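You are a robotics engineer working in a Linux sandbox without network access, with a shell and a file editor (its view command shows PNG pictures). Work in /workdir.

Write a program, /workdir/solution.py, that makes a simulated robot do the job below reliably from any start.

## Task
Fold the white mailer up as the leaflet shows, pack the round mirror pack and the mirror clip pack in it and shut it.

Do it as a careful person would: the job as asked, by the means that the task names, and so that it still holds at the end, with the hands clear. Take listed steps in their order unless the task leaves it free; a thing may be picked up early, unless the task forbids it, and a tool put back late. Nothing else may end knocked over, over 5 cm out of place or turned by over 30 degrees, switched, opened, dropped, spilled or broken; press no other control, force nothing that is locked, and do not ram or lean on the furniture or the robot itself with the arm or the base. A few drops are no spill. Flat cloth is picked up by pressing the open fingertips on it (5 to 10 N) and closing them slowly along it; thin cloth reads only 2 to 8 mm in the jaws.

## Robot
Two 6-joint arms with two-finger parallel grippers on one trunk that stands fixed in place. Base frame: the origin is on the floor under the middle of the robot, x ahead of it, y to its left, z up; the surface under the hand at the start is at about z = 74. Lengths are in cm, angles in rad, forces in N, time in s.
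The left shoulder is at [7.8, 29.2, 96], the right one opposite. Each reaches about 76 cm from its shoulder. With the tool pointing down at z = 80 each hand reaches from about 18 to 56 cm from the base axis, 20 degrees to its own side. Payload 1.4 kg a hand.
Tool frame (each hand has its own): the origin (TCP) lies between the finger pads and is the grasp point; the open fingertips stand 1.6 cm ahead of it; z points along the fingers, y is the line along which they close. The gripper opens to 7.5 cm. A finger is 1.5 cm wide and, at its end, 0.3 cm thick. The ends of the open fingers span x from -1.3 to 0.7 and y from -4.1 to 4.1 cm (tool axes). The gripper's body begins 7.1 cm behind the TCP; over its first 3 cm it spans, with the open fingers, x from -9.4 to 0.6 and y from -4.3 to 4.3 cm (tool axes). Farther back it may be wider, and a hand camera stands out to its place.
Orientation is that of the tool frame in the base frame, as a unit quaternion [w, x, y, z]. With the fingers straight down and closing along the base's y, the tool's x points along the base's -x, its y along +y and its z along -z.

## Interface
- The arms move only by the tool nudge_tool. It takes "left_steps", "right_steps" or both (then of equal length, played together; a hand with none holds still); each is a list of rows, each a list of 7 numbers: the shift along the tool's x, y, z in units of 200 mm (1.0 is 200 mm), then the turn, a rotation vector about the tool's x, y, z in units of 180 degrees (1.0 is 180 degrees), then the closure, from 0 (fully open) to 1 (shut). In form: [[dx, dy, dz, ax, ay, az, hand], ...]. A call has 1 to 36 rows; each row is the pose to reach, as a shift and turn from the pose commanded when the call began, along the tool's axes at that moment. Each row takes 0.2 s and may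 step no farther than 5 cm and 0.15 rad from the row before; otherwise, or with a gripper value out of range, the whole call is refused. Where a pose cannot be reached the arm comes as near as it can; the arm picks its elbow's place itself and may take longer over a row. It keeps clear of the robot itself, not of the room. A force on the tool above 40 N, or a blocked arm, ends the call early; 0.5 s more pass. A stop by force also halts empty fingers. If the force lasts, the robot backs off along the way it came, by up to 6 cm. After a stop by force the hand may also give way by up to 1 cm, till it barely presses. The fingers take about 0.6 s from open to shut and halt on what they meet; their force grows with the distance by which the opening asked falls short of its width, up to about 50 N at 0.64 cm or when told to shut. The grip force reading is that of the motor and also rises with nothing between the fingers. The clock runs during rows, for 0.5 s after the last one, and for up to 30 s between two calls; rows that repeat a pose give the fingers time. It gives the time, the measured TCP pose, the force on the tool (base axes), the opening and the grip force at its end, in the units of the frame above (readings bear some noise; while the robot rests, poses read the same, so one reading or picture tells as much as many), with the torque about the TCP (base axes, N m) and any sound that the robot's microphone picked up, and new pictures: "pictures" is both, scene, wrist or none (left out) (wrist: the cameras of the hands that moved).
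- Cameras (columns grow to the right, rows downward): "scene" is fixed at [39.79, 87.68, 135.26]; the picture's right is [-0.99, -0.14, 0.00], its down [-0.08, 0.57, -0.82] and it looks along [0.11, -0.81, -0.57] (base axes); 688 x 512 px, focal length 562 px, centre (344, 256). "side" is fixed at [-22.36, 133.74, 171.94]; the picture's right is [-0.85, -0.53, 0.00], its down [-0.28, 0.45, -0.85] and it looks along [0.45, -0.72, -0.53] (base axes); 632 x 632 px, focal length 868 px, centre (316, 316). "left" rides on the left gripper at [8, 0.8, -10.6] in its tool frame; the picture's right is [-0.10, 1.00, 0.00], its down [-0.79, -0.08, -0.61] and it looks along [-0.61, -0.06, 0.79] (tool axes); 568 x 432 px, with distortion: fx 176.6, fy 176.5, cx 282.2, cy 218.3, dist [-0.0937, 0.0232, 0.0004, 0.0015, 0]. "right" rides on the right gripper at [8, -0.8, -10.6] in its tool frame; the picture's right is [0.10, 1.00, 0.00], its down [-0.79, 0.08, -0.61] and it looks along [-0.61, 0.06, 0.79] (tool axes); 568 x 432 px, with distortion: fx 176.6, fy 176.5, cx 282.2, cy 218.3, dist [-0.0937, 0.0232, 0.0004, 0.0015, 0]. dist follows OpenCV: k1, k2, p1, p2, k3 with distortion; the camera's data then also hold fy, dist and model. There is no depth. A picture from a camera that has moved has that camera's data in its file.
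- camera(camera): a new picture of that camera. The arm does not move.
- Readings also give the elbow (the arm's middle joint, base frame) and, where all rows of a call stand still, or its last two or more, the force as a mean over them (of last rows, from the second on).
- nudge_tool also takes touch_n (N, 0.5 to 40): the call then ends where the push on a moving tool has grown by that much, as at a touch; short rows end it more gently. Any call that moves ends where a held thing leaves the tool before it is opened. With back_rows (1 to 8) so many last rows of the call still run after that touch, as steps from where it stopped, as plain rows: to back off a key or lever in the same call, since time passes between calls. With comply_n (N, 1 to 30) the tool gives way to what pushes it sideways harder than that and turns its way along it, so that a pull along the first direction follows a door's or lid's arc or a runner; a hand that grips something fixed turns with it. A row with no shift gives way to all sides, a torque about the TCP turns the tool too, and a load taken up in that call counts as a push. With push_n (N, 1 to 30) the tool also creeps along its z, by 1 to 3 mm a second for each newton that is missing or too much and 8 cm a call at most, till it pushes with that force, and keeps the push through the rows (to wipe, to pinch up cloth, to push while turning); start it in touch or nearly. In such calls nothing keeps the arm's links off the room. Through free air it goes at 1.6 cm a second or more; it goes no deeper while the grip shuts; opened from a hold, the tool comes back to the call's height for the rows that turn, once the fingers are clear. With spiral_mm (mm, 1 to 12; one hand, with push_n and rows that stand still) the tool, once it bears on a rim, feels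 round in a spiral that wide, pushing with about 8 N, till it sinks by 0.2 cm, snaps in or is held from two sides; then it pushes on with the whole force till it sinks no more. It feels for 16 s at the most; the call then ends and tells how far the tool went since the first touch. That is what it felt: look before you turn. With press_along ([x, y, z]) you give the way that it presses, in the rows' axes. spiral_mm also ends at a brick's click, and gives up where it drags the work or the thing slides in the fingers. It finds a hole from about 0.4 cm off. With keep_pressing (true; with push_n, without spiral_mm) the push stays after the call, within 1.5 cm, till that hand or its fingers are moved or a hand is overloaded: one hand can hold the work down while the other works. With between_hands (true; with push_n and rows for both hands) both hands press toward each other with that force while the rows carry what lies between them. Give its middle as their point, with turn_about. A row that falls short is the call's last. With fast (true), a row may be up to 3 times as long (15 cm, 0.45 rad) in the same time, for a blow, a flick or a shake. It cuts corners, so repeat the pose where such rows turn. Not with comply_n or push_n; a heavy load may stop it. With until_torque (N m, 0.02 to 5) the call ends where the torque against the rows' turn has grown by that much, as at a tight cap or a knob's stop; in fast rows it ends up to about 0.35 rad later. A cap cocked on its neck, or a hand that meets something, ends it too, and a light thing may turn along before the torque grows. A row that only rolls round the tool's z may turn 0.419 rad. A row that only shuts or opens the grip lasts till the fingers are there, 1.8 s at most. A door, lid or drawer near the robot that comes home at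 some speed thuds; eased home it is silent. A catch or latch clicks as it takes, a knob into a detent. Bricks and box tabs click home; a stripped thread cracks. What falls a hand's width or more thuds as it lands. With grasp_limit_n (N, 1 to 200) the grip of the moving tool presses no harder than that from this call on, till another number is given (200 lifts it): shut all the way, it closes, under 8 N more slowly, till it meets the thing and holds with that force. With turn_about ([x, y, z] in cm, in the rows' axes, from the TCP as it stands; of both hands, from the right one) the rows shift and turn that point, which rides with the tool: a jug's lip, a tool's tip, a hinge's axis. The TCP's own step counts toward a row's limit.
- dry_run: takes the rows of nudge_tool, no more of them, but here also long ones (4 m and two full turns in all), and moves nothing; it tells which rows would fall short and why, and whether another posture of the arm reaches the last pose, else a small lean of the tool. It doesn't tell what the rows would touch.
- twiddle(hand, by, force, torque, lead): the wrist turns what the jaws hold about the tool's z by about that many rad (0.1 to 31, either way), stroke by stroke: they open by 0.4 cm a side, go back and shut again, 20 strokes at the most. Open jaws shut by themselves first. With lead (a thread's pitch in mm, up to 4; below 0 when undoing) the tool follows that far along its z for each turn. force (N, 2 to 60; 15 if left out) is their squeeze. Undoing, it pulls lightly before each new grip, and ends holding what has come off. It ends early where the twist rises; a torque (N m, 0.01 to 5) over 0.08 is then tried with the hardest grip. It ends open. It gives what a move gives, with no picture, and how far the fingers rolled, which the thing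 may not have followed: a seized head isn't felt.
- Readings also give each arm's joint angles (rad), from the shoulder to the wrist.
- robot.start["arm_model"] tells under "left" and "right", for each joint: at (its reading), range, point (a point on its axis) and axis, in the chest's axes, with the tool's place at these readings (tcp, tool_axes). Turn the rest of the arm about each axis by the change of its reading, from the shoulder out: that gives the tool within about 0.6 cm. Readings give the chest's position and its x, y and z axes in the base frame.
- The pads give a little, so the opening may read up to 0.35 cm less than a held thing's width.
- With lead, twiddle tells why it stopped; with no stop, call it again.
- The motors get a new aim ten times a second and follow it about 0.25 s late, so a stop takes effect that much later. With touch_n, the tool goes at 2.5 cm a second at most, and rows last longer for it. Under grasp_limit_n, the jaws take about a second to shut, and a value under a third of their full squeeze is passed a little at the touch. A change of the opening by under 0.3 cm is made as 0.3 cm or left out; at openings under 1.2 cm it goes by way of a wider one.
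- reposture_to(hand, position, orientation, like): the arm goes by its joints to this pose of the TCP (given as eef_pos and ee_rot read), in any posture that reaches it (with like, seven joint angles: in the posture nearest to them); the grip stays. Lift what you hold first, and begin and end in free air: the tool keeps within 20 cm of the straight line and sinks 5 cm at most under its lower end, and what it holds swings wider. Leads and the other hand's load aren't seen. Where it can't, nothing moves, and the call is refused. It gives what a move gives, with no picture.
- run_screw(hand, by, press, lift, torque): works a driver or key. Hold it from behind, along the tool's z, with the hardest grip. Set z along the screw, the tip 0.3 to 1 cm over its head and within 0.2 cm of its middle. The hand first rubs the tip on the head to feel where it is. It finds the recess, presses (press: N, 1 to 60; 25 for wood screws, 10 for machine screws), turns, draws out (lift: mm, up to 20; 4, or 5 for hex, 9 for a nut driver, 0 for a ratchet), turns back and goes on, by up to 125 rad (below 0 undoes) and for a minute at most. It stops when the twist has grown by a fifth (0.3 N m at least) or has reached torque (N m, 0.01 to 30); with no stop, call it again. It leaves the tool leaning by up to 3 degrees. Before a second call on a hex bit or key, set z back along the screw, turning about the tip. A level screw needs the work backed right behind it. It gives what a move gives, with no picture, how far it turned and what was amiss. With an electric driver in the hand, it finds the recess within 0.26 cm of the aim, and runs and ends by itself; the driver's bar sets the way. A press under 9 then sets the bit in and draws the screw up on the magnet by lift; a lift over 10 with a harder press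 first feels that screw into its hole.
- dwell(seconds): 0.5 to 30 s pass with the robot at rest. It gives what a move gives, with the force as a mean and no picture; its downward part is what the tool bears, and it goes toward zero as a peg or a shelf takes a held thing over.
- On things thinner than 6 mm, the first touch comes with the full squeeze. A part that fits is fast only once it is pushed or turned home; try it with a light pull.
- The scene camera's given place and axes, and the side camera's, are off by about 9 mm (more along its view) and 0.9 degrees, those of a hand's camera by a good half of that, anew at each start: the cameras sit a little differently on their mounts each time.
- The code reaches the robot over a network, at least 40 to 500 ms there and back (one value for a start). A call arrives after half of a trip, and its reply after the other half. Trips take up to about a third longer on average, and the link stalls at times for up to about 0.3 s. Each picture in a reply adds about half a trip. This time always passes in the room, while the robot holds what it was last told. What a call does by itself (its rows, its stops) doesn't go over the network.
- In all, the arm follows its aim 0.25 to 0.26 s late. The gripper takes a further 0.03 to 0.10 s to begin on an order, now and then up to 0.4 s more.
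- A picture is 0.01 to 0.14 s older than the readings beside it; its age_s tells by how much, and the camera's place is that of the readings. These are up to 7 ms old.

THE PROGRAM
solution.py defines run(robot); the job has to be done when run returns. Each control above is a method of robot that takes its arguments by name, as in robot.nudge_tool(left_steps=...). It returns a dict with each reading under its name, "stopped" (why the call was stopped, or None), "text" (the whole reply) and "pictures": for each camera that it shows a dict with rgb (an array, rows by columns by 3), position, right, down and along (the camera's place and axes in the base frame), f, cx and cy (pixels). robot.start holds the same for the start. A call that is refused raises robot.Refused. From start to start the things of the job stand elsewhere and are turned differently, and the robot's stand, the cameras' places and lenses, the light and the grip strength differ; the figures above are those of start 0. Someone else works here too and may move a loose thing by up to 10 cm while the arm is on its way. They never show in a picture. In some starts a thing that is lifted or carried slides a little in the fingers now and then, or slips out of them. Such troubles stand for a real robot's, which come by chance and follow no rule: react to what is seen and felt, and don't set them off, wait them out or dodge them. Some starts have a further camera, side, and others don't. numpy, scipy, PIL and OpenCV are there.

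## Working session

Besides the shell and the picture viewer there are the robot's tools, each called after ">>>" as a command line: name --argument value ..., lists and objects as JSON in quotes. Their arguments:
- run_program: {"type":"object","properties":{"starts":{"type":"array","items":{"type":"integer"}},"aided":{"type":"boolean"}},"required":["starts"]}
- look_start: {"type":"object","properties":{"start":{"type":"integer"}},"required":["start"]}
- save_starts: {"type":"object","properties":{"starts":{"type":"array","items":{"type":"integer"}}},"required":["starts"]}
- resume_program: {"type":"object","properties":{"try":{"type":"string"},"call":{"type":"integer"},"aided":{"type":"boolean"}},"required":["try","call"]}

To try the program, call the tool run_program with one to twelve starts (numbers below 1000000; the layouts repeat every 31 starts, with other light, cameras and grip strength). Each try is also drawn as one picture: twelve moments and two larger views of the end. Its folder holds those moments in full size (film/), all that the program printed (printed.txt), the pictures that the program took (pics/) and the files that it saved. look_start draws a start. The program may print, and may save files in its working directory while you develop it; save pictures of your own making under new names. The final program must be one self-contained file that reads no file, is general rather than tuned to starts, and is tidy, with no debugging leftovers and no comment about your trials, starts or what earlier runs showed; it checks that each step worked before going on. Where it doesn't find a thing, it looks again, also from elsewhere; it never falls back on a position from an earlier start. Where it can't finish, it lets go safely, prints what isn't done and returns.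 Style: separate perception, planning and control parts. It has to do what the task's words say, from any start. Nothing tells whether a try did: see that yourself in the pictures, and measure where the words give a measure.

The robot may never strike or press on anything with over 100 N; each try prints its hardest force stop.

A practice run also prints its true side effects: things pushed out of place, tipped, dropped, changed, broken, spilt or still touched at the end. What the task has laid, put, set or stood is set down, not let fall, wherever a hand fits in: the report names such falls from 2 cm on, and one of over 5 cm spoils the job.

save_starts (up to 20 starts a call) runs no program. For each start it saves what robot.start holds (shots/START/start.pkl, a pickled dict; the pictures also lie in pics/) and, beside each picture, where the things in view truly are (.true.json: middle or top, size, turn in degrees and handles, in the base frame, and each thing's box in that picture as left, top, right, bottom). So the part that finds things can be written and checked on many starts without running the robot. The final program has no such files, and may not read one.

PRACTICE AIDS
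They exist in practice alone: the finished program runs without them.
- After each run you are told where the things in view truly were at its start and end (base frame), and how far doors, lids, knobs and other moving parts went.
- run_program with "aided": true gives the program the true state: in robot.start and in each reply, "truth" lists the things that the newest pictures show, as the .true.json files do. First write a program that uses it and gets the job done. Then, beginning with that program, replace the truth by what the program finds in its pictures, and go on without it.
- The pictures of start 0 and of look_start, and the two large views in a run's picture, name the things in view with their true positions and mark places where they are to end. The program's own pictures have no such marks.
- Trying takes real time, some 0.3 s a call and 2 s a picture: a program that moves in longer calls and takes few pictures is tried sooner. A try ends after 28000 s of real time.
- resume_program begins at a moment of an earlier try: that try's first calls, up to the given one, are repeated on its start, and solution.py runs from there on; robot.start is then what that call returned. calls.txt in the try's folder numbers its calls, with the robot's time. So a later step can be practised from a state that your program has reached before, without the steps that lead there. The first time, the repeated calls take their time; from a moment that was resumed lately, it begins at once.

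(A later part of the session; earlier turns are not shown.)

```bash
cd /workdir && ls && cat build.sh && wc -l src/*.py mailer.py && cat solution.py && cat res.sh
```

```text
__pycache__
build.sh
chk.py
ctl.py
dev.py
feas.py
fk.py
geo.py
harness.py
ident.py
lg.sh
mailer.py
mont.py
old_solution.py
ops.py
pics
res.sh
runs
shots
sm.py
solution.py
src
start0
sub.py
t.py
t10.py
t11.py
t12.py
t13.py
t14.py
t15.py
t16.py
t2.py
t3.py
t4.py
t5.py
t6.py
t7.py
t8.py
t9.py
v
vis.py
x1.py
#!/bin/bash
cd /workdir; cat src/[1-9]_*.py > mailer.py
   319 src/1_models.py
   453 src/2_perception.py
   487 src/3_planning.py
   468 src/4_control.py
   307 src/5_job.py
  2034 mailer.py
  4068 total
import sys; sys.path.insert(0,'/workdir')
import harness
def run(robot): harness.main(robot,None,)
#!/bin/bash
# res.sh run call "options"
cat > /workdir/solution.py <<F
import sys; sys.path.insert(0,'/workdir')
import harness
def run(robot): harness.main(robot,$( [ "$1" = 0 ] && echo None || echo "'$(ls /workdir/runs/$1*/m$2.pkl)'" ),$3)
F
```

```bash
cd /workdir && cat src/1_models.py src/2_perception.py
```

```text
"""Folds a mailer from its flat blank, packs the two mirror packs in it and shuts it.

Lengths are in cm, forces in N, torques in N m and angles in degrees (arm joints in rad).
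The mailer's frame has its origin on the table under the middle of its floor, x toward the lid,
y to the left and z up. The parts of this file: geometry, models, perception, planning, control
and the job itself.
"""
import re
from collections import Counter, namedtuple
from copy import copy
from dataclasses import dataclass, field, replace

import cv2
import numpy as np
from scipy.ndimage import map_coordinates
from scipy.optimize import least_squares
from scipy.spatial.transform import Rotation


class Trouble(Exception):
    """A motion was cut short or could not be made; the step may be tried again."""


class GiveUp(Exception):
    """The job cannot be finished."""


# ======================================================================================
# Geometry
# ======================================================================================

EX, EY, UP = np.eye(3)
ZERO = np.zeros(3)
HANDS = ('left', 'right')
SIGN = {'left': 1, 'right': -1}
OTHER = {'left': 'right', 'right': 'left'}


def vec(*values):
    return np.array(values, float)


def cross(a, b):
    return np.stack([a[..., 1] * b[..., 2] - a[..., 2] * b[..., 1],
                     a[..., 2] * b[..., 0] - a[..., 0] * b[..., 2],
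                     a[..., 0] * b[..., 1] - a[..., 1] * b[..., 0]], -1)


def from_rotvec(v):
    return cv2.Rodrigues(np.asarray(v, float))[0]


def to_rotvec(R):
    return Rotation.from_matrix(R).as_rotvec()


def turn(axis, degrees):
    return from_rotvec(np.radians(degrees) * axis)


def pose(R=np.eye(3), p=ZERO):
    M = np.eye(4)
    M[:3, :3], M[:3, 3] = R, p
    return M


def inverse(M):
    return pose(M[:3, :3].T, -M[:3, :3].T @ M[:3, 3])


def apply(M, points):
    return np.asarray(points, float) @ M[:3, :3].T + M[:3, 3]


def twist(x):
    """The pose given by a rotation vector and a shift."""
    return pose(from_rotvec(x[:3]), x[3:6])


def planar(x, y, heading, z=0.0):
    return pose(turn(UP, heading), (x, y, z))


def heading_of(M):
    return np.degrees(np.arctan2(M[1, 0], M[0, 0]))


def wrap(degrees, period=360):
    return (degrees + period / 2) % period - period / 2


def placing(point, p, R):
    """The pose with orientation R that brings its own `point` to p."""
    return pose(R, np.asarray(p, float) - R @ np.asarray(point, float))


def between(A, B, share, point):
    """The pose part way from A to B; `point` moves on a straight line."""
    R = A[:3, :3] @ from_rotvec(share * to_rotvec(A[:3, :3].T @ B[:3, :3]))
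    return placing(point, (1 - share) * apply(A, point) + share * apply(B, point), R)


def gap(A, B):
    """Distance (cm) and angle (rad) between two poses."""
    return np.linalg.norm(A[:3, 3] - B[:3, 3]), np.linalg.norm(to_rotvec(A[:3, :3].T @ B[:3, :3]))


# ======================================================================================
# Models: the mailer, the packs, the gripper and the arm
# ======================================================================================

TABLE = 74.0                    # height of the table; the calibration refines it
CARD = 0.3                      # thickness of the board
HALF_DEPTH = 6.65               # floor: middle to the front and back creases
HALF_WIDTH = 10.83              # floor: middle to the side creases
WALL = 6.65                     # height of a wall's panel
LID_CREASE, TUCK_CREASE, TUCK_END = 13.37, 26.32, 32.5
WING_CREASE, WING_END = 9.72, 15.35
EAR_CREASE = 10.5
TOP_CREASE, INNER_CREASE, INNER_END = 17.53, 18.21, 24.65

Panel = namedtuple('Panel', 'parent hinge axis outline')


def lay_out_blank():
    """The panels as they lie in the flat blank. Every crease stands at 90 in the shut box."""
    def both_sides(half):
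        return half + [(x, -y) for x, y in reversed(half)]

    panels = {
        'floor': (None, (0, 0), EY, both_sides([(HALF_DEPTH, HALF_WIDTH), (-HALF_DEPTH, HALF_WIDTH)])),
        'front': ('floor', (-HALF_DEPTH, 0), EY,
                  both_sides([(-HALF_DEPTH, EAR_CREASE), (-HALF_DEPTH - WALL, EAR_CREASE)])),
        'back': ('floor', (HALF_DEPTH, 0), -EY, both_sides([(LID_CREASE, EAR_CREASE), (HALF_DEPTH, EAR_CREASE)])),
        'lid': ('back', (LID_CREASE, 0), -EY, both_sides([(TUCK_CREASE, WING_CREASE), (LID_CREASE, WING_CREASE)])),
        'tuck': ('lid', (TUCK_CREASE, 0), -EY,
                 both_sides([(TUCK_END, 7), (31.8, 8.4), (30.4, 9.1), (TUCK_CREASE, 9.1)]))}
    ear = [(6.95, EAR_CREASE), (13.05, EAR_CREASE), (12.85, 14.2), (11.5, 16.65), (7.4, 16.65), (6.95, 16.3)]
    wing = [(13.75, WING_CREASE), (25.75, WING_CREASE), (23.7, WING_END), (19, WING_END), (17, 14.1),
            (15.2, 12.6), (14.2, 11.3)]
    outer = [(-6.75, HALF_WIDTH), (6.75, HALF_WIDTH), (6.75, TOP_CREASE), (-6.75, TOP_CREASE)]
    top = [(-6.35, TOP_CREASE), (6.35, TOP_CREASE), (6.35, INNER_CREASE), (-6.35, INNER_CREASE)]
    inner = [(-6.35, INNER_CREASE), (6.35, INNER_CREASE), (6.1, INNER_END), (-6.1, INNER_END)]
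    for side, s in SIGN.items():
        for name, parent, crease, outline in (
                ('front ear', 'front', EAR_CREASE, [(-x, y) for x, y in reversed(ear)]),
                ('back ear', 'back', EAR_CREASE, ear), ('wing', 'lid', WING_CREASE, wing),
                ('outer', 'floor', HALF_WIDTH, outer), ('top', f'{side} outer', TOP_CREASE, top),
                ('inner', f'{side} top', INNER_CREASE, inner)):
            panels[f'{side} {name}'] = (parent, (0, s * crease), s * EX, [(x, s * y) for x, y in outline][::s])
    return {name: Panel(parent, vec(*hinge, CARD / 2), axis, np.array(outline, float))
            for name, (parent, hinge, axis, outline) in panels.items()}


PANELS = lay_out_blank()
CREASES = [name for name in PANELS if name != 'floor']


def panel_frames(angles):
    """For each panel, the map from its place in the flat blank to its place when folded."""
    frames = {'floor': np.eye(4)}
    for name in CREASES:
        panel = PANELS[name]
        R = turn(panel.axis, angles.get(name, 0))
        frames[name] = frames[panel.parent] @ pose(R, panel.hinge - R @ panel.hinge)
    return frames


def carried_by(name):
    """A panel and all that hang on it."""
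    return [name] + [n for child in CREASES if PANELS[child].parent == name for n in carried_by(child)]


def within(name, points, margin=0.0):
    """Which points of the blank's plane lie in a panel's (convex) outline."""
    corners = PANELS[name].outline
    along = np.roll(corners, -1, 0) - corners
    outward = np.c_[along[:, 1], -along[:, 0]] / np.linalg.norm(along, axis=1)[:, None]
    return (points[..., :2] @ outward.T < (corners * outward).sum(1) + margin).all(-1)


def for_side(angles, side):
    swap = OTHER if side == 'right' else {}
    return {' '.join(swap.get(word, word) for word in name.split()): angle for name, angle in angles.items()}


@dataclass
class Mailer:
    frame: np.ndarray
    angles: dict = field(default_factory=lambda: dict.fromkeys(CREASES, 0.0))

    def __getitem__(self, crease):
        return self.angles[crease]

    def folded(self, changes):
        return Mailer(self.frame, {**self.angles, **changes})

    def shifted(self, x, y, heading):
        return Mailer(self.frame @ planar(x, y, heading), self.angles)

    def for_side(self, side):
        """The mailer as a routine for the left side has to see it to work on this side."""
        return Mailer(self.frame, for_side(self.angles, side))


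Pack = namedtuple('Pack', 'name size colour hand')
PACKS = (Pack('round mirror pack', (5.8, 5.8, 2.1), 'teal', 'left'),
         Pack('mirror clip pack', (8.4, 4.4, 2.0), 'orange', 'right'))

SPAN = 7.5                       # widest opening of the jaws
TIP = vec(-0.3, 0, 1.6)          # middle of the fingertips in the tool frame
DOWN = np.diag([-1.0, 1.0, -1.0])


def block(near, far, counts):
    """Points that fill the solid between two rectangles, each given as (x0, x1, y0, y1, z)."""
    return np.array([(x, y, c[4]) for c in np.linspace(near, far, counts[2])
                     for x in np.linspace(c[0], c[1], counts[0]) for y in np.linspace(c[2], c[3], counts[1])])


FINGER = block((-1.05, 0.45, 0, 0.3, 1.6), (-7, 0.7, 0, 2.6, -7.1), (7, 3, 18))
HOUSING = (block((-9.4, 0.8, -5.5, 5.5, -7.1), (-9.4, 0.8, -5.5, 5.5, -10.1), (4, 5, 2)),
           block((-7.8, -1, -3.4, 3.4, -10), (-7.8, -1, -3.4, 3.4, -24), (3, 3, 6)))
CAMERA_ARM = block((-2, 10.5, -2.2, 2.2, -10), (-2, 10.5, -2.2, 2.2, -13.5), (5, 2, 2))


def fingers(opening):
    """The finger on the tool's +y side and the one on its -y side."""
    finger = FINGER + opening / 2 * EY
    return finger, finger * (1, -1, 1)


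class Arm:
    """Kinematics of one arm, with its calibration and the softness of its joints."""

    JOINTS = [0, 1, 3, 4, 5, 6]
    STIFFNESS = vec(80, 80, 80, 10, 10, 10)             # N m / rad
    DRIFT = vec(-0.0008, 0.0025, 0.003, 0, 0.001, 0)    # rad, where a joint rests off its aim
    LINK_WEIGHTS = vec(1.2, 1.2, 0.8, 1.0) * 0.0981     # N m per cm of lever
    # Expected size of the errors: joint zeros, camera mount, arm base and sag under gravity.
    SPREAD = np.r_[[0.03] * 6, [0.008] * 3, [0.4] * 3, 0.002, 0.004, 0.004, [0.15] * 3, 0.002, 0.002, 0.008, 0.003]

    def __init__(self, model, chest, mount):
        self.home = np.array(model['at'])[self.JOINTS]
        self.low, self.high = np.array(model['range'])[self.JOINTS].T
        self.points = np.array(model['point'])[self.JOINTS] + chest
        axes = np.array(model['axis'])[self.JOINTS]
        self.axes = axes / np.linalg.norm(axes, axis=1)[:, None]
        self.tool = pose(Rotation.from_matrix(np.array(model['tool_axes']).T).as_matrix(), model['tcp'] + chest)
        self.mount = mount
        self.errors = np.zeros(len(self.SPREAD))

    def chain(self, q):
        """The tool's pose as the robot reads it, and a point and the axis of each joint."""
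        R, p = np.eye(3), ZERO
        points, axes = np.empty((6, 3)), np.empty((6, 3))
        for i in range(6):
            points[i], axes[i] = R @ self.points[i] + p, R @ self.axes[i]
            R = R @ from_rotvec(self.axes[i] * (q[i] - self.home[i]))
            p = points[i] - R @ self.points[i]
        return pose(R, p) @ self.tool, points, axes

    def gravity(self, q):
        M, P, A = self.chain(q)
        centres = np.array([(P[1] + P[2]) / 2, (P[2] + P[3]) / 2, P[4], apply(M, (-4.4, 0, -11))])
        return np.array([self.LINK_WEIGHTS[j - 1:] @ (cross(centres[j - 1:] - P[j], -UP) @ A[j])
                         for j in range(1, 5)])

    def true_chain(self, q, errors=None):
        """As chain, but where the tool really is."""
        errors = self.errors if errors is None else errors
        M, points, axes = self.chain(q + errors[:6] + np.r_[0, errors[18:] * self.gravity(q), 0])
        return twist(errors[12:18]) @ M, points, axes

    def camera(self, q, errors=None):
        errors = self.errors if errors is None else errors
        return self.true_chain(q, errors)[0] @ self.mount @ twist(errors[6:12])

    def solve(self, goal, q, true=True):
        """Joint angles near q that bring the tool to a pose, and the remaining error (about cm)."""
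        weights, margin = vec(1, 1, 1, 20, 20, 20), 0.04 if true else 0.0
        for _ in range(30):
            M, points, axes = self.true_chain(q) if true else self.chain(q)
            error = np.r_[goal[:3, 3] - M[:3, 3], to_rotvec(goal[:3, :3] @ M[:3, :3].T)] * weights
            if np.abs(error).max() < 0.004:
                break
            J = np.vstack([cross(axes, M[:3, 3] - points).T, axes.T]) * weights[:, None]
            step = np.linalg.solve(J.T @ J + 0.5 * np.eye(6), J.T @ error)
            blocked = ((q <= self.low + margin) & (step < 0)) | ((q >= self.high - margin) & (step > 0))
            if blocked.any():
                J[:, blocked] = 0
                step = np.linalg.solve(J.T @ J + 0.5 * np.eye(6), J.T @ error)
            step *= 0.4 / max(0.4, np.abs(step).max())
            q = np.clip(q + step, self.low + margin, self.high - margin)
        return q, np.linalg.norm(error)

    def reaches(self, goal, q):
        """Whether the tool gets to a pose with the elbow still bent."""
        q, miss = self.solve(goal, q)
        joints = self.chain(q)[1]
        return miss < 0.05 and np.linalg.norm(joints[3] - joints[1]) < 49.5

    def friction_lag(self, q):
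        """How far each joint trails its aim while it moves."""
        P = self.chain(q)[1]
        reach, forearm = np.linalg.norm((P[3] - P[1])[:2]), np.linalg.norm((P[3] - P[2])[:2])
        return vec(0.0068, 0.0075 + 0.0004 * reach, 0.002 + 0.0006 * forearm, 0.0145, 0.015, 0.013)

    def deflection(self, q, wrench):
        """How far the joints' aims must lead for the fingertips to exert a force and a torque."""
        M, points, axes = self.chain(q)
        return (cross(axes, apply(M, TIP) - points) @ wrench[:3] / 100 + axes @ wrench[3:]) / self.STIFFNESS

    def solids(self, q, opening):
        """The arm as a list of convex clouds of points; the last one is the camera's arm."""
        M, joints, _ = self.true_chain(q)
        cube = block((-4, 4, -4, 4, -4), (-4, 4, -4, 4, 4), (2, 2, 2))
        links = [np.vstack([cube + p for p in np.linspace(joints[i], joints[i + 1], 4)]) for i in (1, 2, 3)]
        return links + [apply(M, part) for part in (*fingers(opening), *HOUSING, CAMERA_ARM)]


# ======================================================================================
# Perception
# ======================================================================================

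def camera_pose(picture):
    axes = np.array([picture['right'], picture['down'], picture['along']]).T
    return pose(Rotation.from_matrix(axes).as_matrix(), picture['position'])


class View:
    """A hand camera's picture, where it was taken from, and which pixels the robot hides."""

    def __init__(self, picture, camera, solids):
        self.camera = camera
        self.table_edge = -np.inf       # outlines before the ground nearer than this x are not relied on
        self.focal, self.centre = vec(picture['f'], picture['fy']), vec(picture['cx'], picture['cy'])
        self.distortion = picture['dist']
        red, green, blue = np.log(cv2.GaussianBlur(picture['rgb'].astype(np.float32), (0, 0), 0.7) + 3).transpose(2, 0, 1)
        self.warmth, self.redness, self.shade = red - blue, red - green, (red + green + blue) / 3
        self.shape = self.shade.shape
        hidden = np.zeros(self.shape, np.uint8)
        for solid in solids:
            uv, ahead = self.project(solid)
            if ahead.sum() > 2:
                cv2.fillConvexPoly(hidden, cv2.convexHull(uv[ahead].astype(np.int32)), 1)
        self.clear = cv2.dilate(hidden, np.ones((9, 9), np.uint8)) == 0
        # Wood is much warmer in colour than white card, in light and in shadow alike.
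< truncated lines 349-495 >
...round_x > view.table_edge,
                        cut & ((kind == BROWN_CUT) | (beyond > 1 + 1.0 / distance)))
    keep = (visible & ahead & distinct & (beyond > 1 - 0.6 / distance) & view.shows(uv)
            & (np.abs((along * sight).sum(1)) < 0.97) & ((np.abs(squareness) > 0.08) | (kind == SKYLINE)))
    return Edges(panel[keep], point[keep], uv[keep], normal[keep], kind[keep])


def edge_strength(view, edges, offsets):
    """How much like the expected edge the picture looks at offsets along each normal (1: quite)."""
    line = edges.uv[:, None] + offsets[None, :, None] * edges.normal[:, None]
    outside, inside = line + 1.5 * edges.normal[:, None], line - 1.5 * edges.normal[:, None]
    warmer = view.sample(view.warmth, outside) - view.sample(view.warmth, inside)
    lighter = view.sample(view.shade, outside) - view.sample(view.shade, inside)
    beyond_cut = view.sample(view.shade, line + 3 * edges.normal[:, None]) - view.sample(view.shade, line)
    strength = np.choose(edges.kind[:, None], (np.maximum(warmer / 0.25, -lighter / 0.6),
                                               np.maximum((warmer - 0.5 * lighter) / 0.3, np.minimum(beyond_cut / 0.4, 0.7)),
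                                               np.abs(lighter) / 0.25))
    return strength * view.shows(line)


def match_edges(view, edges, reach):
    """The offset of the best edge within `reach` pixels of each expected one, and its strength."""
    offsets = np.arange(-reach - 0.5, reach + 0.6, 0.5)
    strength = edge_strength(view, edges, offsets)
    peak = (strength[:, 1:-1] >= strength[:, :-2]) & (strength[:, 1:-1] >= strength[:, 2:])
    merit = np.minimum(strength[:, 1:-1], 1.2) * peak * (1 - 0.4 * (offsets[1:-1] / reach) ** 2)
    rows, best = np.arange(len(merit)), merit.argmax(1) + 1
    before, at, after = (strength[rows, best + k] for k in (-1, 0, 1))
    shift = np.clip(0.5 * (before - after) / np.minimum(before - 2 * at + after, -1e-6), -0.5, 0.5)
    return offsets[best] + 0.5 * shift, at * peak[rows, best - 1]


def refine(views, mailer, slack, reaches, camera_slack=(0.004, 0.12), place_slack=(3.0, 10.0)):
    """Fits the mailer's place, the creases in `slack` and the cameras' poses to the edges seen.

    The slacks are the expected errors. The views' cameras are corrected in place."""
    spread = np.r_[place_slack[0], place_slack[0], place_slack[1], [slack.get(c, 1e-3) for c in CREASES],
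                   np.tile(np.repeat(camera_slack, 3), len(views))]
    first_camera, moved = 3 + len(CREASES), np.zeros(len(spread))
    for reach in reaches:
        frames = world_frames(mailer)[1:]
        hinges = np.array([apply(F, PANELS[c].hinge) for F, c in zip(frames, CREASES)])
        axes = np.array([F[:3, :3] @ PANELS[c].axis for F, c in zip(frames, CREASES)])
        rows, misses = [], []
        for k, view in enumerate(views):
            edges = expected_edges(view, mailer)
            offset, strength = match_edges(view, edges, reach)
            slope = np.stack([((view.project(edges.point + 0.01 * e)[0] - edges.uv) * edges.normal).sum(1) / 0.01
                              for e in np.eye(3)], 1)
            J = np.zeros((len(slope), len(spread)))
            J[:, :2] = slope @ mailer.frame[:3, :2]
            J[:, 2] = np.radians(cross(edges.point - mailer.frame[:3, 3], slope)[:, 2])
            J[:, 3:first_camera] = np.radians(
                (cross(edges.point[:, None] - hinges, slope[:, None]) * axes).sum(2)) * CARRIES[edges.panel]
            J[:, first_camera + 6 * k:first_camera + 6 * k + 6] = -np.c_[
                cross(edges.point - view.camera[:3, 3], slope) @ view.camera[:3, :3], slope @ view.camera[:3, :3]]
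            rows.append(J[strength > 0.45])
            misses.append(offset[strength > 0.45])
        J, miss, step = np.vstack(rows), np.concatenate(misses), np.zeros(len(spread))
        for scale in np.geomspace(reach, max(0.6, reach / 6), 6):
            weight = 1 / (1 + ((miss - J @ step) / scale) ** 2) ** 2 / 1.5 ** 2
            step = np.linalg.solve(J.T @ (J * weight[:, None]) + np.diag(spread ** -2.0),
                                   J.T @ (weight * miss) - moved / spread ** 2)
        moved += step
        mailer = mailer.shifted(*step[:3]).folded({c: mailer[c] + d for c, d in zip(CREASES, step[3:])})
        for k, view in enumerate(views):
            view.camera = view.camera @ twist(step[first_camera + 6 * k:])
    return mailer


def edges_found(views, mailer, panels=None, tolerance=1.5):
    """The kind of each expected edge point, and whether the views show it."""
    kinds, found = [], []
    for view in views:
        edges = expected_edges(view, mailer, panels)
        offset, strength = match_edges(view, edges, 3)
        kinds.append(edges.kind)
        found.append((strength > 0.45) & (np.abs(offset) < tolerance))
    return np.concatenate(kinds), np.concatenate(found)


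def is_seen(views, mailer, share):
    found = edges_found(views, mailer)[1]
    return found.sum() > max(70, share * len(found))


def locate_camera(view, blank, reaches=(24, 16, 10, 6, 3, 3)):
    """Corrects a view's camera against the flat blank; tells whether that worked."""
    refine([view], blank, {}, reaches, camera_slack=(0.2, 6.0), place_slack=(1e-4, 1e-4))
    return is_seen([view], blank, 0.6)


def sight_blank(view, guess=None):
    """The camera's pose in the flat blank's frame, or None."""
    camera = view.camera
    for search in [False] * (guess is not None) + [True]:
        blank = find_blank(view, TABLE) if search else guess
        found = locate_camera(view, blank)
        located, view.camera = view.camera, camera
        if found:
            return inverse(blank.frame) @ located
    return None


def guess_blank(views):
    """The flat blank's place as far as the uncalibrated cameras tell it, or None."""
    for view in views:
        camera = sight_blank(view)
        if camera is not None:
            frame = view.camera @ inverse(camera)
            return Mailer(planar(*frame[:2, 3], heading_of(frame), TABLE))
    return None


def calibrate(arms, sightings, blank):
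    """Fits the arms' errors and the blank's place to sightings (hand, joints, camera in the blank's frame).

    Gives the blank, and how far from it each sighting still puts it."""
    size = len(Arm.SPREAD)
    spread = np.r_[Arm.SPREAD, Arm.SPREAD, 5, 5, 15, 0.1]

    def split(x):
        return {'left': x[:size], 'right': x[size:2 * size]}, blank.frame @ planar(*x[2 * size:])

    def misfit(x):
        errors, frame = split(x * spread)
        off = [inverse(arms[hand].camera(q, errors[hand])) @ frame @ camera for hand, q, camera in sightings]
        return np.r_[np.ravel([np.r_[E[:3, 3] / 0.08, cv2.Rodrigues(E[:3, :3])[0][:, 0] / 0.005] for E in off]), x]

    fit = least_squares(misfit, np.zeros(len(spread)), loss='soft_l1', max_nfev=40)
    errors, frame = split(fit.x * spread)
    for hand in HANDS:
        arms[hand].errors = errors[hand]
    return Mailer(frame), [gap(frame, arms[hand].camera(q) @ inverse(camera))[0] for hand, q, camera in sightings]


# ---- Following the mailer while it is folded -----------------------------------------------

CREASE_RANGES = {'front': (0, 100), 'back': (0, 92), 'lid': (-40, 92), 'tuck': (0, 96), 'ear': (-48, 92),
                 'wing': (0, 112), 'outer': (0, 92), 'inner': (0, 160)}


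def evidence(views, mailer):
    """How well the views bear the mailer out; an outline before the table counts most."""
    kinds, found = edges_found(views, mailer, tolerance=2.5)
    return np.where(kinds == SKYLINE, np.where(found, 1, -1), np.where(found, 0.8, -0.4)).sum()


def scan_crease(views, mailer, crease):
    """The mailer with the angle at a crease that the views bear out best; in doubt it stays."""
    def guess(angle):
        if crease.endswith('inner'):    # the narrow wall top shares the inner wall's bend
            return mailer.folded({crease: angle / 2, PANELS[crease].parent: angle / 2})
        return mailer.folded({crease: angle, **({'lid': mailer['lid'] + mailer['back'] - angle} if crease == 'back' else {})})

    low, high = CREASE_RANGES[crease.split()[-1]]
    other = max(map(guess, range(low, high + 1, 4)), key=lambda m: evidence(views, m))
    return other if evidence(views, other) > evidence(views, mailer) + 8 else mailer


def best_fit(views, guesses, slack, reaches=(12, 8, 5, 3, 3), **slacks):
    """The guess that fits the views best once refined, together with the views as corrected for it."""
    trials = [[copy(view) for view in views] for _ in guesses]
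    return max(((own, refine(own, guess, slack, reaches, **slacks)) for own, guess in zip(trials, guesses)),
               key=lambda fit: evidence(*fit))


def track(views, mailer, outcome, fixed=()):
    """The mailer as the views show it, or None. The creases in `outcome` may have gone to the angles given there."""
    slack = {crease: 9 if crease in outcome else 4 for crease in CREASES
             if crease not in fixed and not crease.endswith('top')}
    bent = [crease for crease, angle in outcome.items() if abs(angle - mailer[crease]) > 15]
    guesses = [mailer.folded(outcome), mailer][:1 + bool(outcome)]
    fit = best_fit(views, guesses, slack)
    for radius in (3, 6, 9, 12):
        if not is_seen(*fit, 0.65):
            around = [guess.shifted(radius * np.cos(a), radius * np.sin(a), heading) for guess in guesses
                      for a in np.arange(0, 2 * np.pi, 3 / radius) for heading in (-12, 0, 12)]
            fit = best_fit(views, [fit[1], best_fit(views, around, slack, (20, 12, 6))[1]], slack)
    own, mailer = fit
    for crease in slack:
        found = edges_found(own, mailer, [crease])[1]
        rolled_down = crease.endswith('inner') and mailer[crease.replace('inner', 'outer')] > 78
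        if (crease in bent or found.sum() < 0.3 * len(found) - 3) and not rolled_down:
            mailer = scan_crease(own, mailer, crease)
    own, mailer = best_fit(views, [mailer], slack)
    plausible = {crease: np.clip(mailer[crease], *CREASE_RANGES[crease.split()[-1]]) for crease in slack}
    return mailer.folded(plausible) if is_seen(own, mailer, 0.6) else None


# ---- The table's edge, free places and the packs -------------------------------------------

def find_table_edge(views, blank):
    """The x of the table's near edge: the last line before the blank on which the views show a step."""
    table, steps = blank.frame[2, 3], [[] for _ in GRID_X]
    bare = ~footprint(blank.frame, GRID, 1.5)
    for view in views:
        uv, ahead = view.project(np.dstack([GRID, np.full(GRID_X.shape, table)]))
        seen = ahead & view.shows(uv) & bare & (np.abs(GRID_Y - view.camera[1, 3]) < 40)
        looks = np.stack([view.sample(image, uv) for image in (view.shade, view.warmth, view.redness)], -1)
        for i in range(1, len(GRID_X) - 1):
            steps[i].append(np.abs(looks[i + 1] - looks[i - 1]).sum(-1)[seen[i + 1] & seen[i - 1]])
    steps = [np.concatenate(row or [[]]) for row in steps]
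    strength = np.array([np.percentile(row, 30) if len(row) > 40 else 0 for row in steps])
    lines = (strength > 0.15) & (strength >= np.roll(strength, -1)) & (GRID_X[:, 0] < blank.frame[0, 3] - WALL)
    return GRID_X[lines, 0].max(initial=0)


def free_ground(views, table, edge):
    """Map over GRID of the bare table top."""
    seen, _, wood = np.sum([from_above(view, table) for view in views], axis=0)
    return (wood > 0.4 * seen) & (GRID_X > edge)


BEARINGS = np.array([(np.cos(a), np.sin(a)) for a in np.radians(np.arange(0, 360, 15))])
Sighting = namedtuple('Sighting', 'frame misfit share')


def pack_corners(pack):
    return block(*((-pack.size[0] / 2, pack.size[0] / 2, -pack.size[1] / 2, pack.size[1] / 2, z)
                   for z in (0, pack.size[2])), (2, 2, 2))


def pack_blobs(view, pack):
    """The pixels of each patch that has a pack's colour, with the label on it; the largest first."""
    redder = view.redness - view.wood_redness
    depth = -0.13 - redder if pack.colour == 'teal' else 1.3 * np.minimum(redder, (view.warmth - view.wood_warmth) / 2)
    depth = depth * view.clear * (view.shade > view.wood_shade - 2.2)
    count, patches = cv2.connectedComponents(cv2.dilate((depth > 0.09).astype(np.uint8), np.ones((3, 3), np.uint8)))
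    whites = cv2.connectedComponents((view.whiteness > -0.5).astype(np.uint8) * view.clear * (depth < 0.09))[1]
    sizes, blobs = np.bincount(whites.ravel()), []
    for k in np.flatnonzero(np.bincount(patches[depth > 0.28], minlength=count) > 12):
        patch = (patches == k) & (depth > 0.09)
        beside = np.unique(whites[cv2.dilate(patch.astype(np.uint8), np.ones((7, 7), np.uint8)) > 0])
        label = np.isin(whites, beside[sizes[beside] < 2.5 * patch.sum()])
        blobs.append(np.argwhere(patch | cv2.dilate(label.astype(np.uint8), np.ones((2, 2), np.uint8)))[:, ::-1])
    return sorted(blobs, key=len, reverse=True)[:4]


def fit_pack(view, pack, blob, level, hidden):
    """Lays the pack's outline round a blob. Where it is hidden, the outline may reach beyond the blob."""
    corners, extent = pack_corners(pack), (blob @ BEARINGS.T).max(0) + 0.2
    middle = view.onto_plane(blob.mean(0), level + pack.size[2] / 2)
    scale = np.linalg.norm(middle - view.camera[:3, 3]) / view.focal[0]

    def outline(x):
        points = apply(planar(*x, level), corners)
        reach = view.project(points)[0] @ BEARINGS.T
        return (reach.max(0) - extent) * scale, points[reach.argmax(0)]

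    def misfit(x):
        excess, points = outline(x)
        return excess * np.where((excess > 0) & hidden(points), 0.05, 1)

    starts = sorted((vec(*middle[:2], a) for a in range(0, 180, 15)), key=lambda x: np.abs(misfit(x)).sum())
    fit = min((least_squares(misfit, x, loss='soft_l1', f_scale=0.15, x_scale=(1, 1, 15), max_nfev=20)
               for x in starts[:4]), key=lambda fit: fit.cost)
    return Sighting(planar(*fit.x, level), np.abs(fit.fun).mean(), 1 - hidden(outline(fit.x)[1]).mean())


def find_pack(views, pack, mailer):
    """The best sighting of a pack, on the table or on the mailer, or None."""
    frames, best = world_frames(mailer), (np.inf, None)
    for view in views:
        eye = view.camera[:3, 3]

        def hidden(points):
            return ~view.shows(view.project(points)[0]) | (first_hit(frames, eye, points + 0.4 * UP, 0) < 0.99)

        for blob in pack_blobs(view, pack):
            spot = view.onto_plane(blob.mean(0), mailer.frame[2, 3] + 1)
            in_tray = within('floor', apply(inverse(mailer.frame), spot))
            sighting = fit_pack(view, pack, blob, mailer.frame[2, 3] + CARD * in_tray, hidden)
            distance = np.linalg.norm(spot - eye)
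            doubt = sighting.misfit + distance / 100 + 1.5 * (1 - sighting.share)
            if sighting.misfit < 0.1 + distance / 150 and sighting.share > 0.3 and distance < 75 and doubt < best[0]:
                best = (doubt, sighting)
    return best[1]
```

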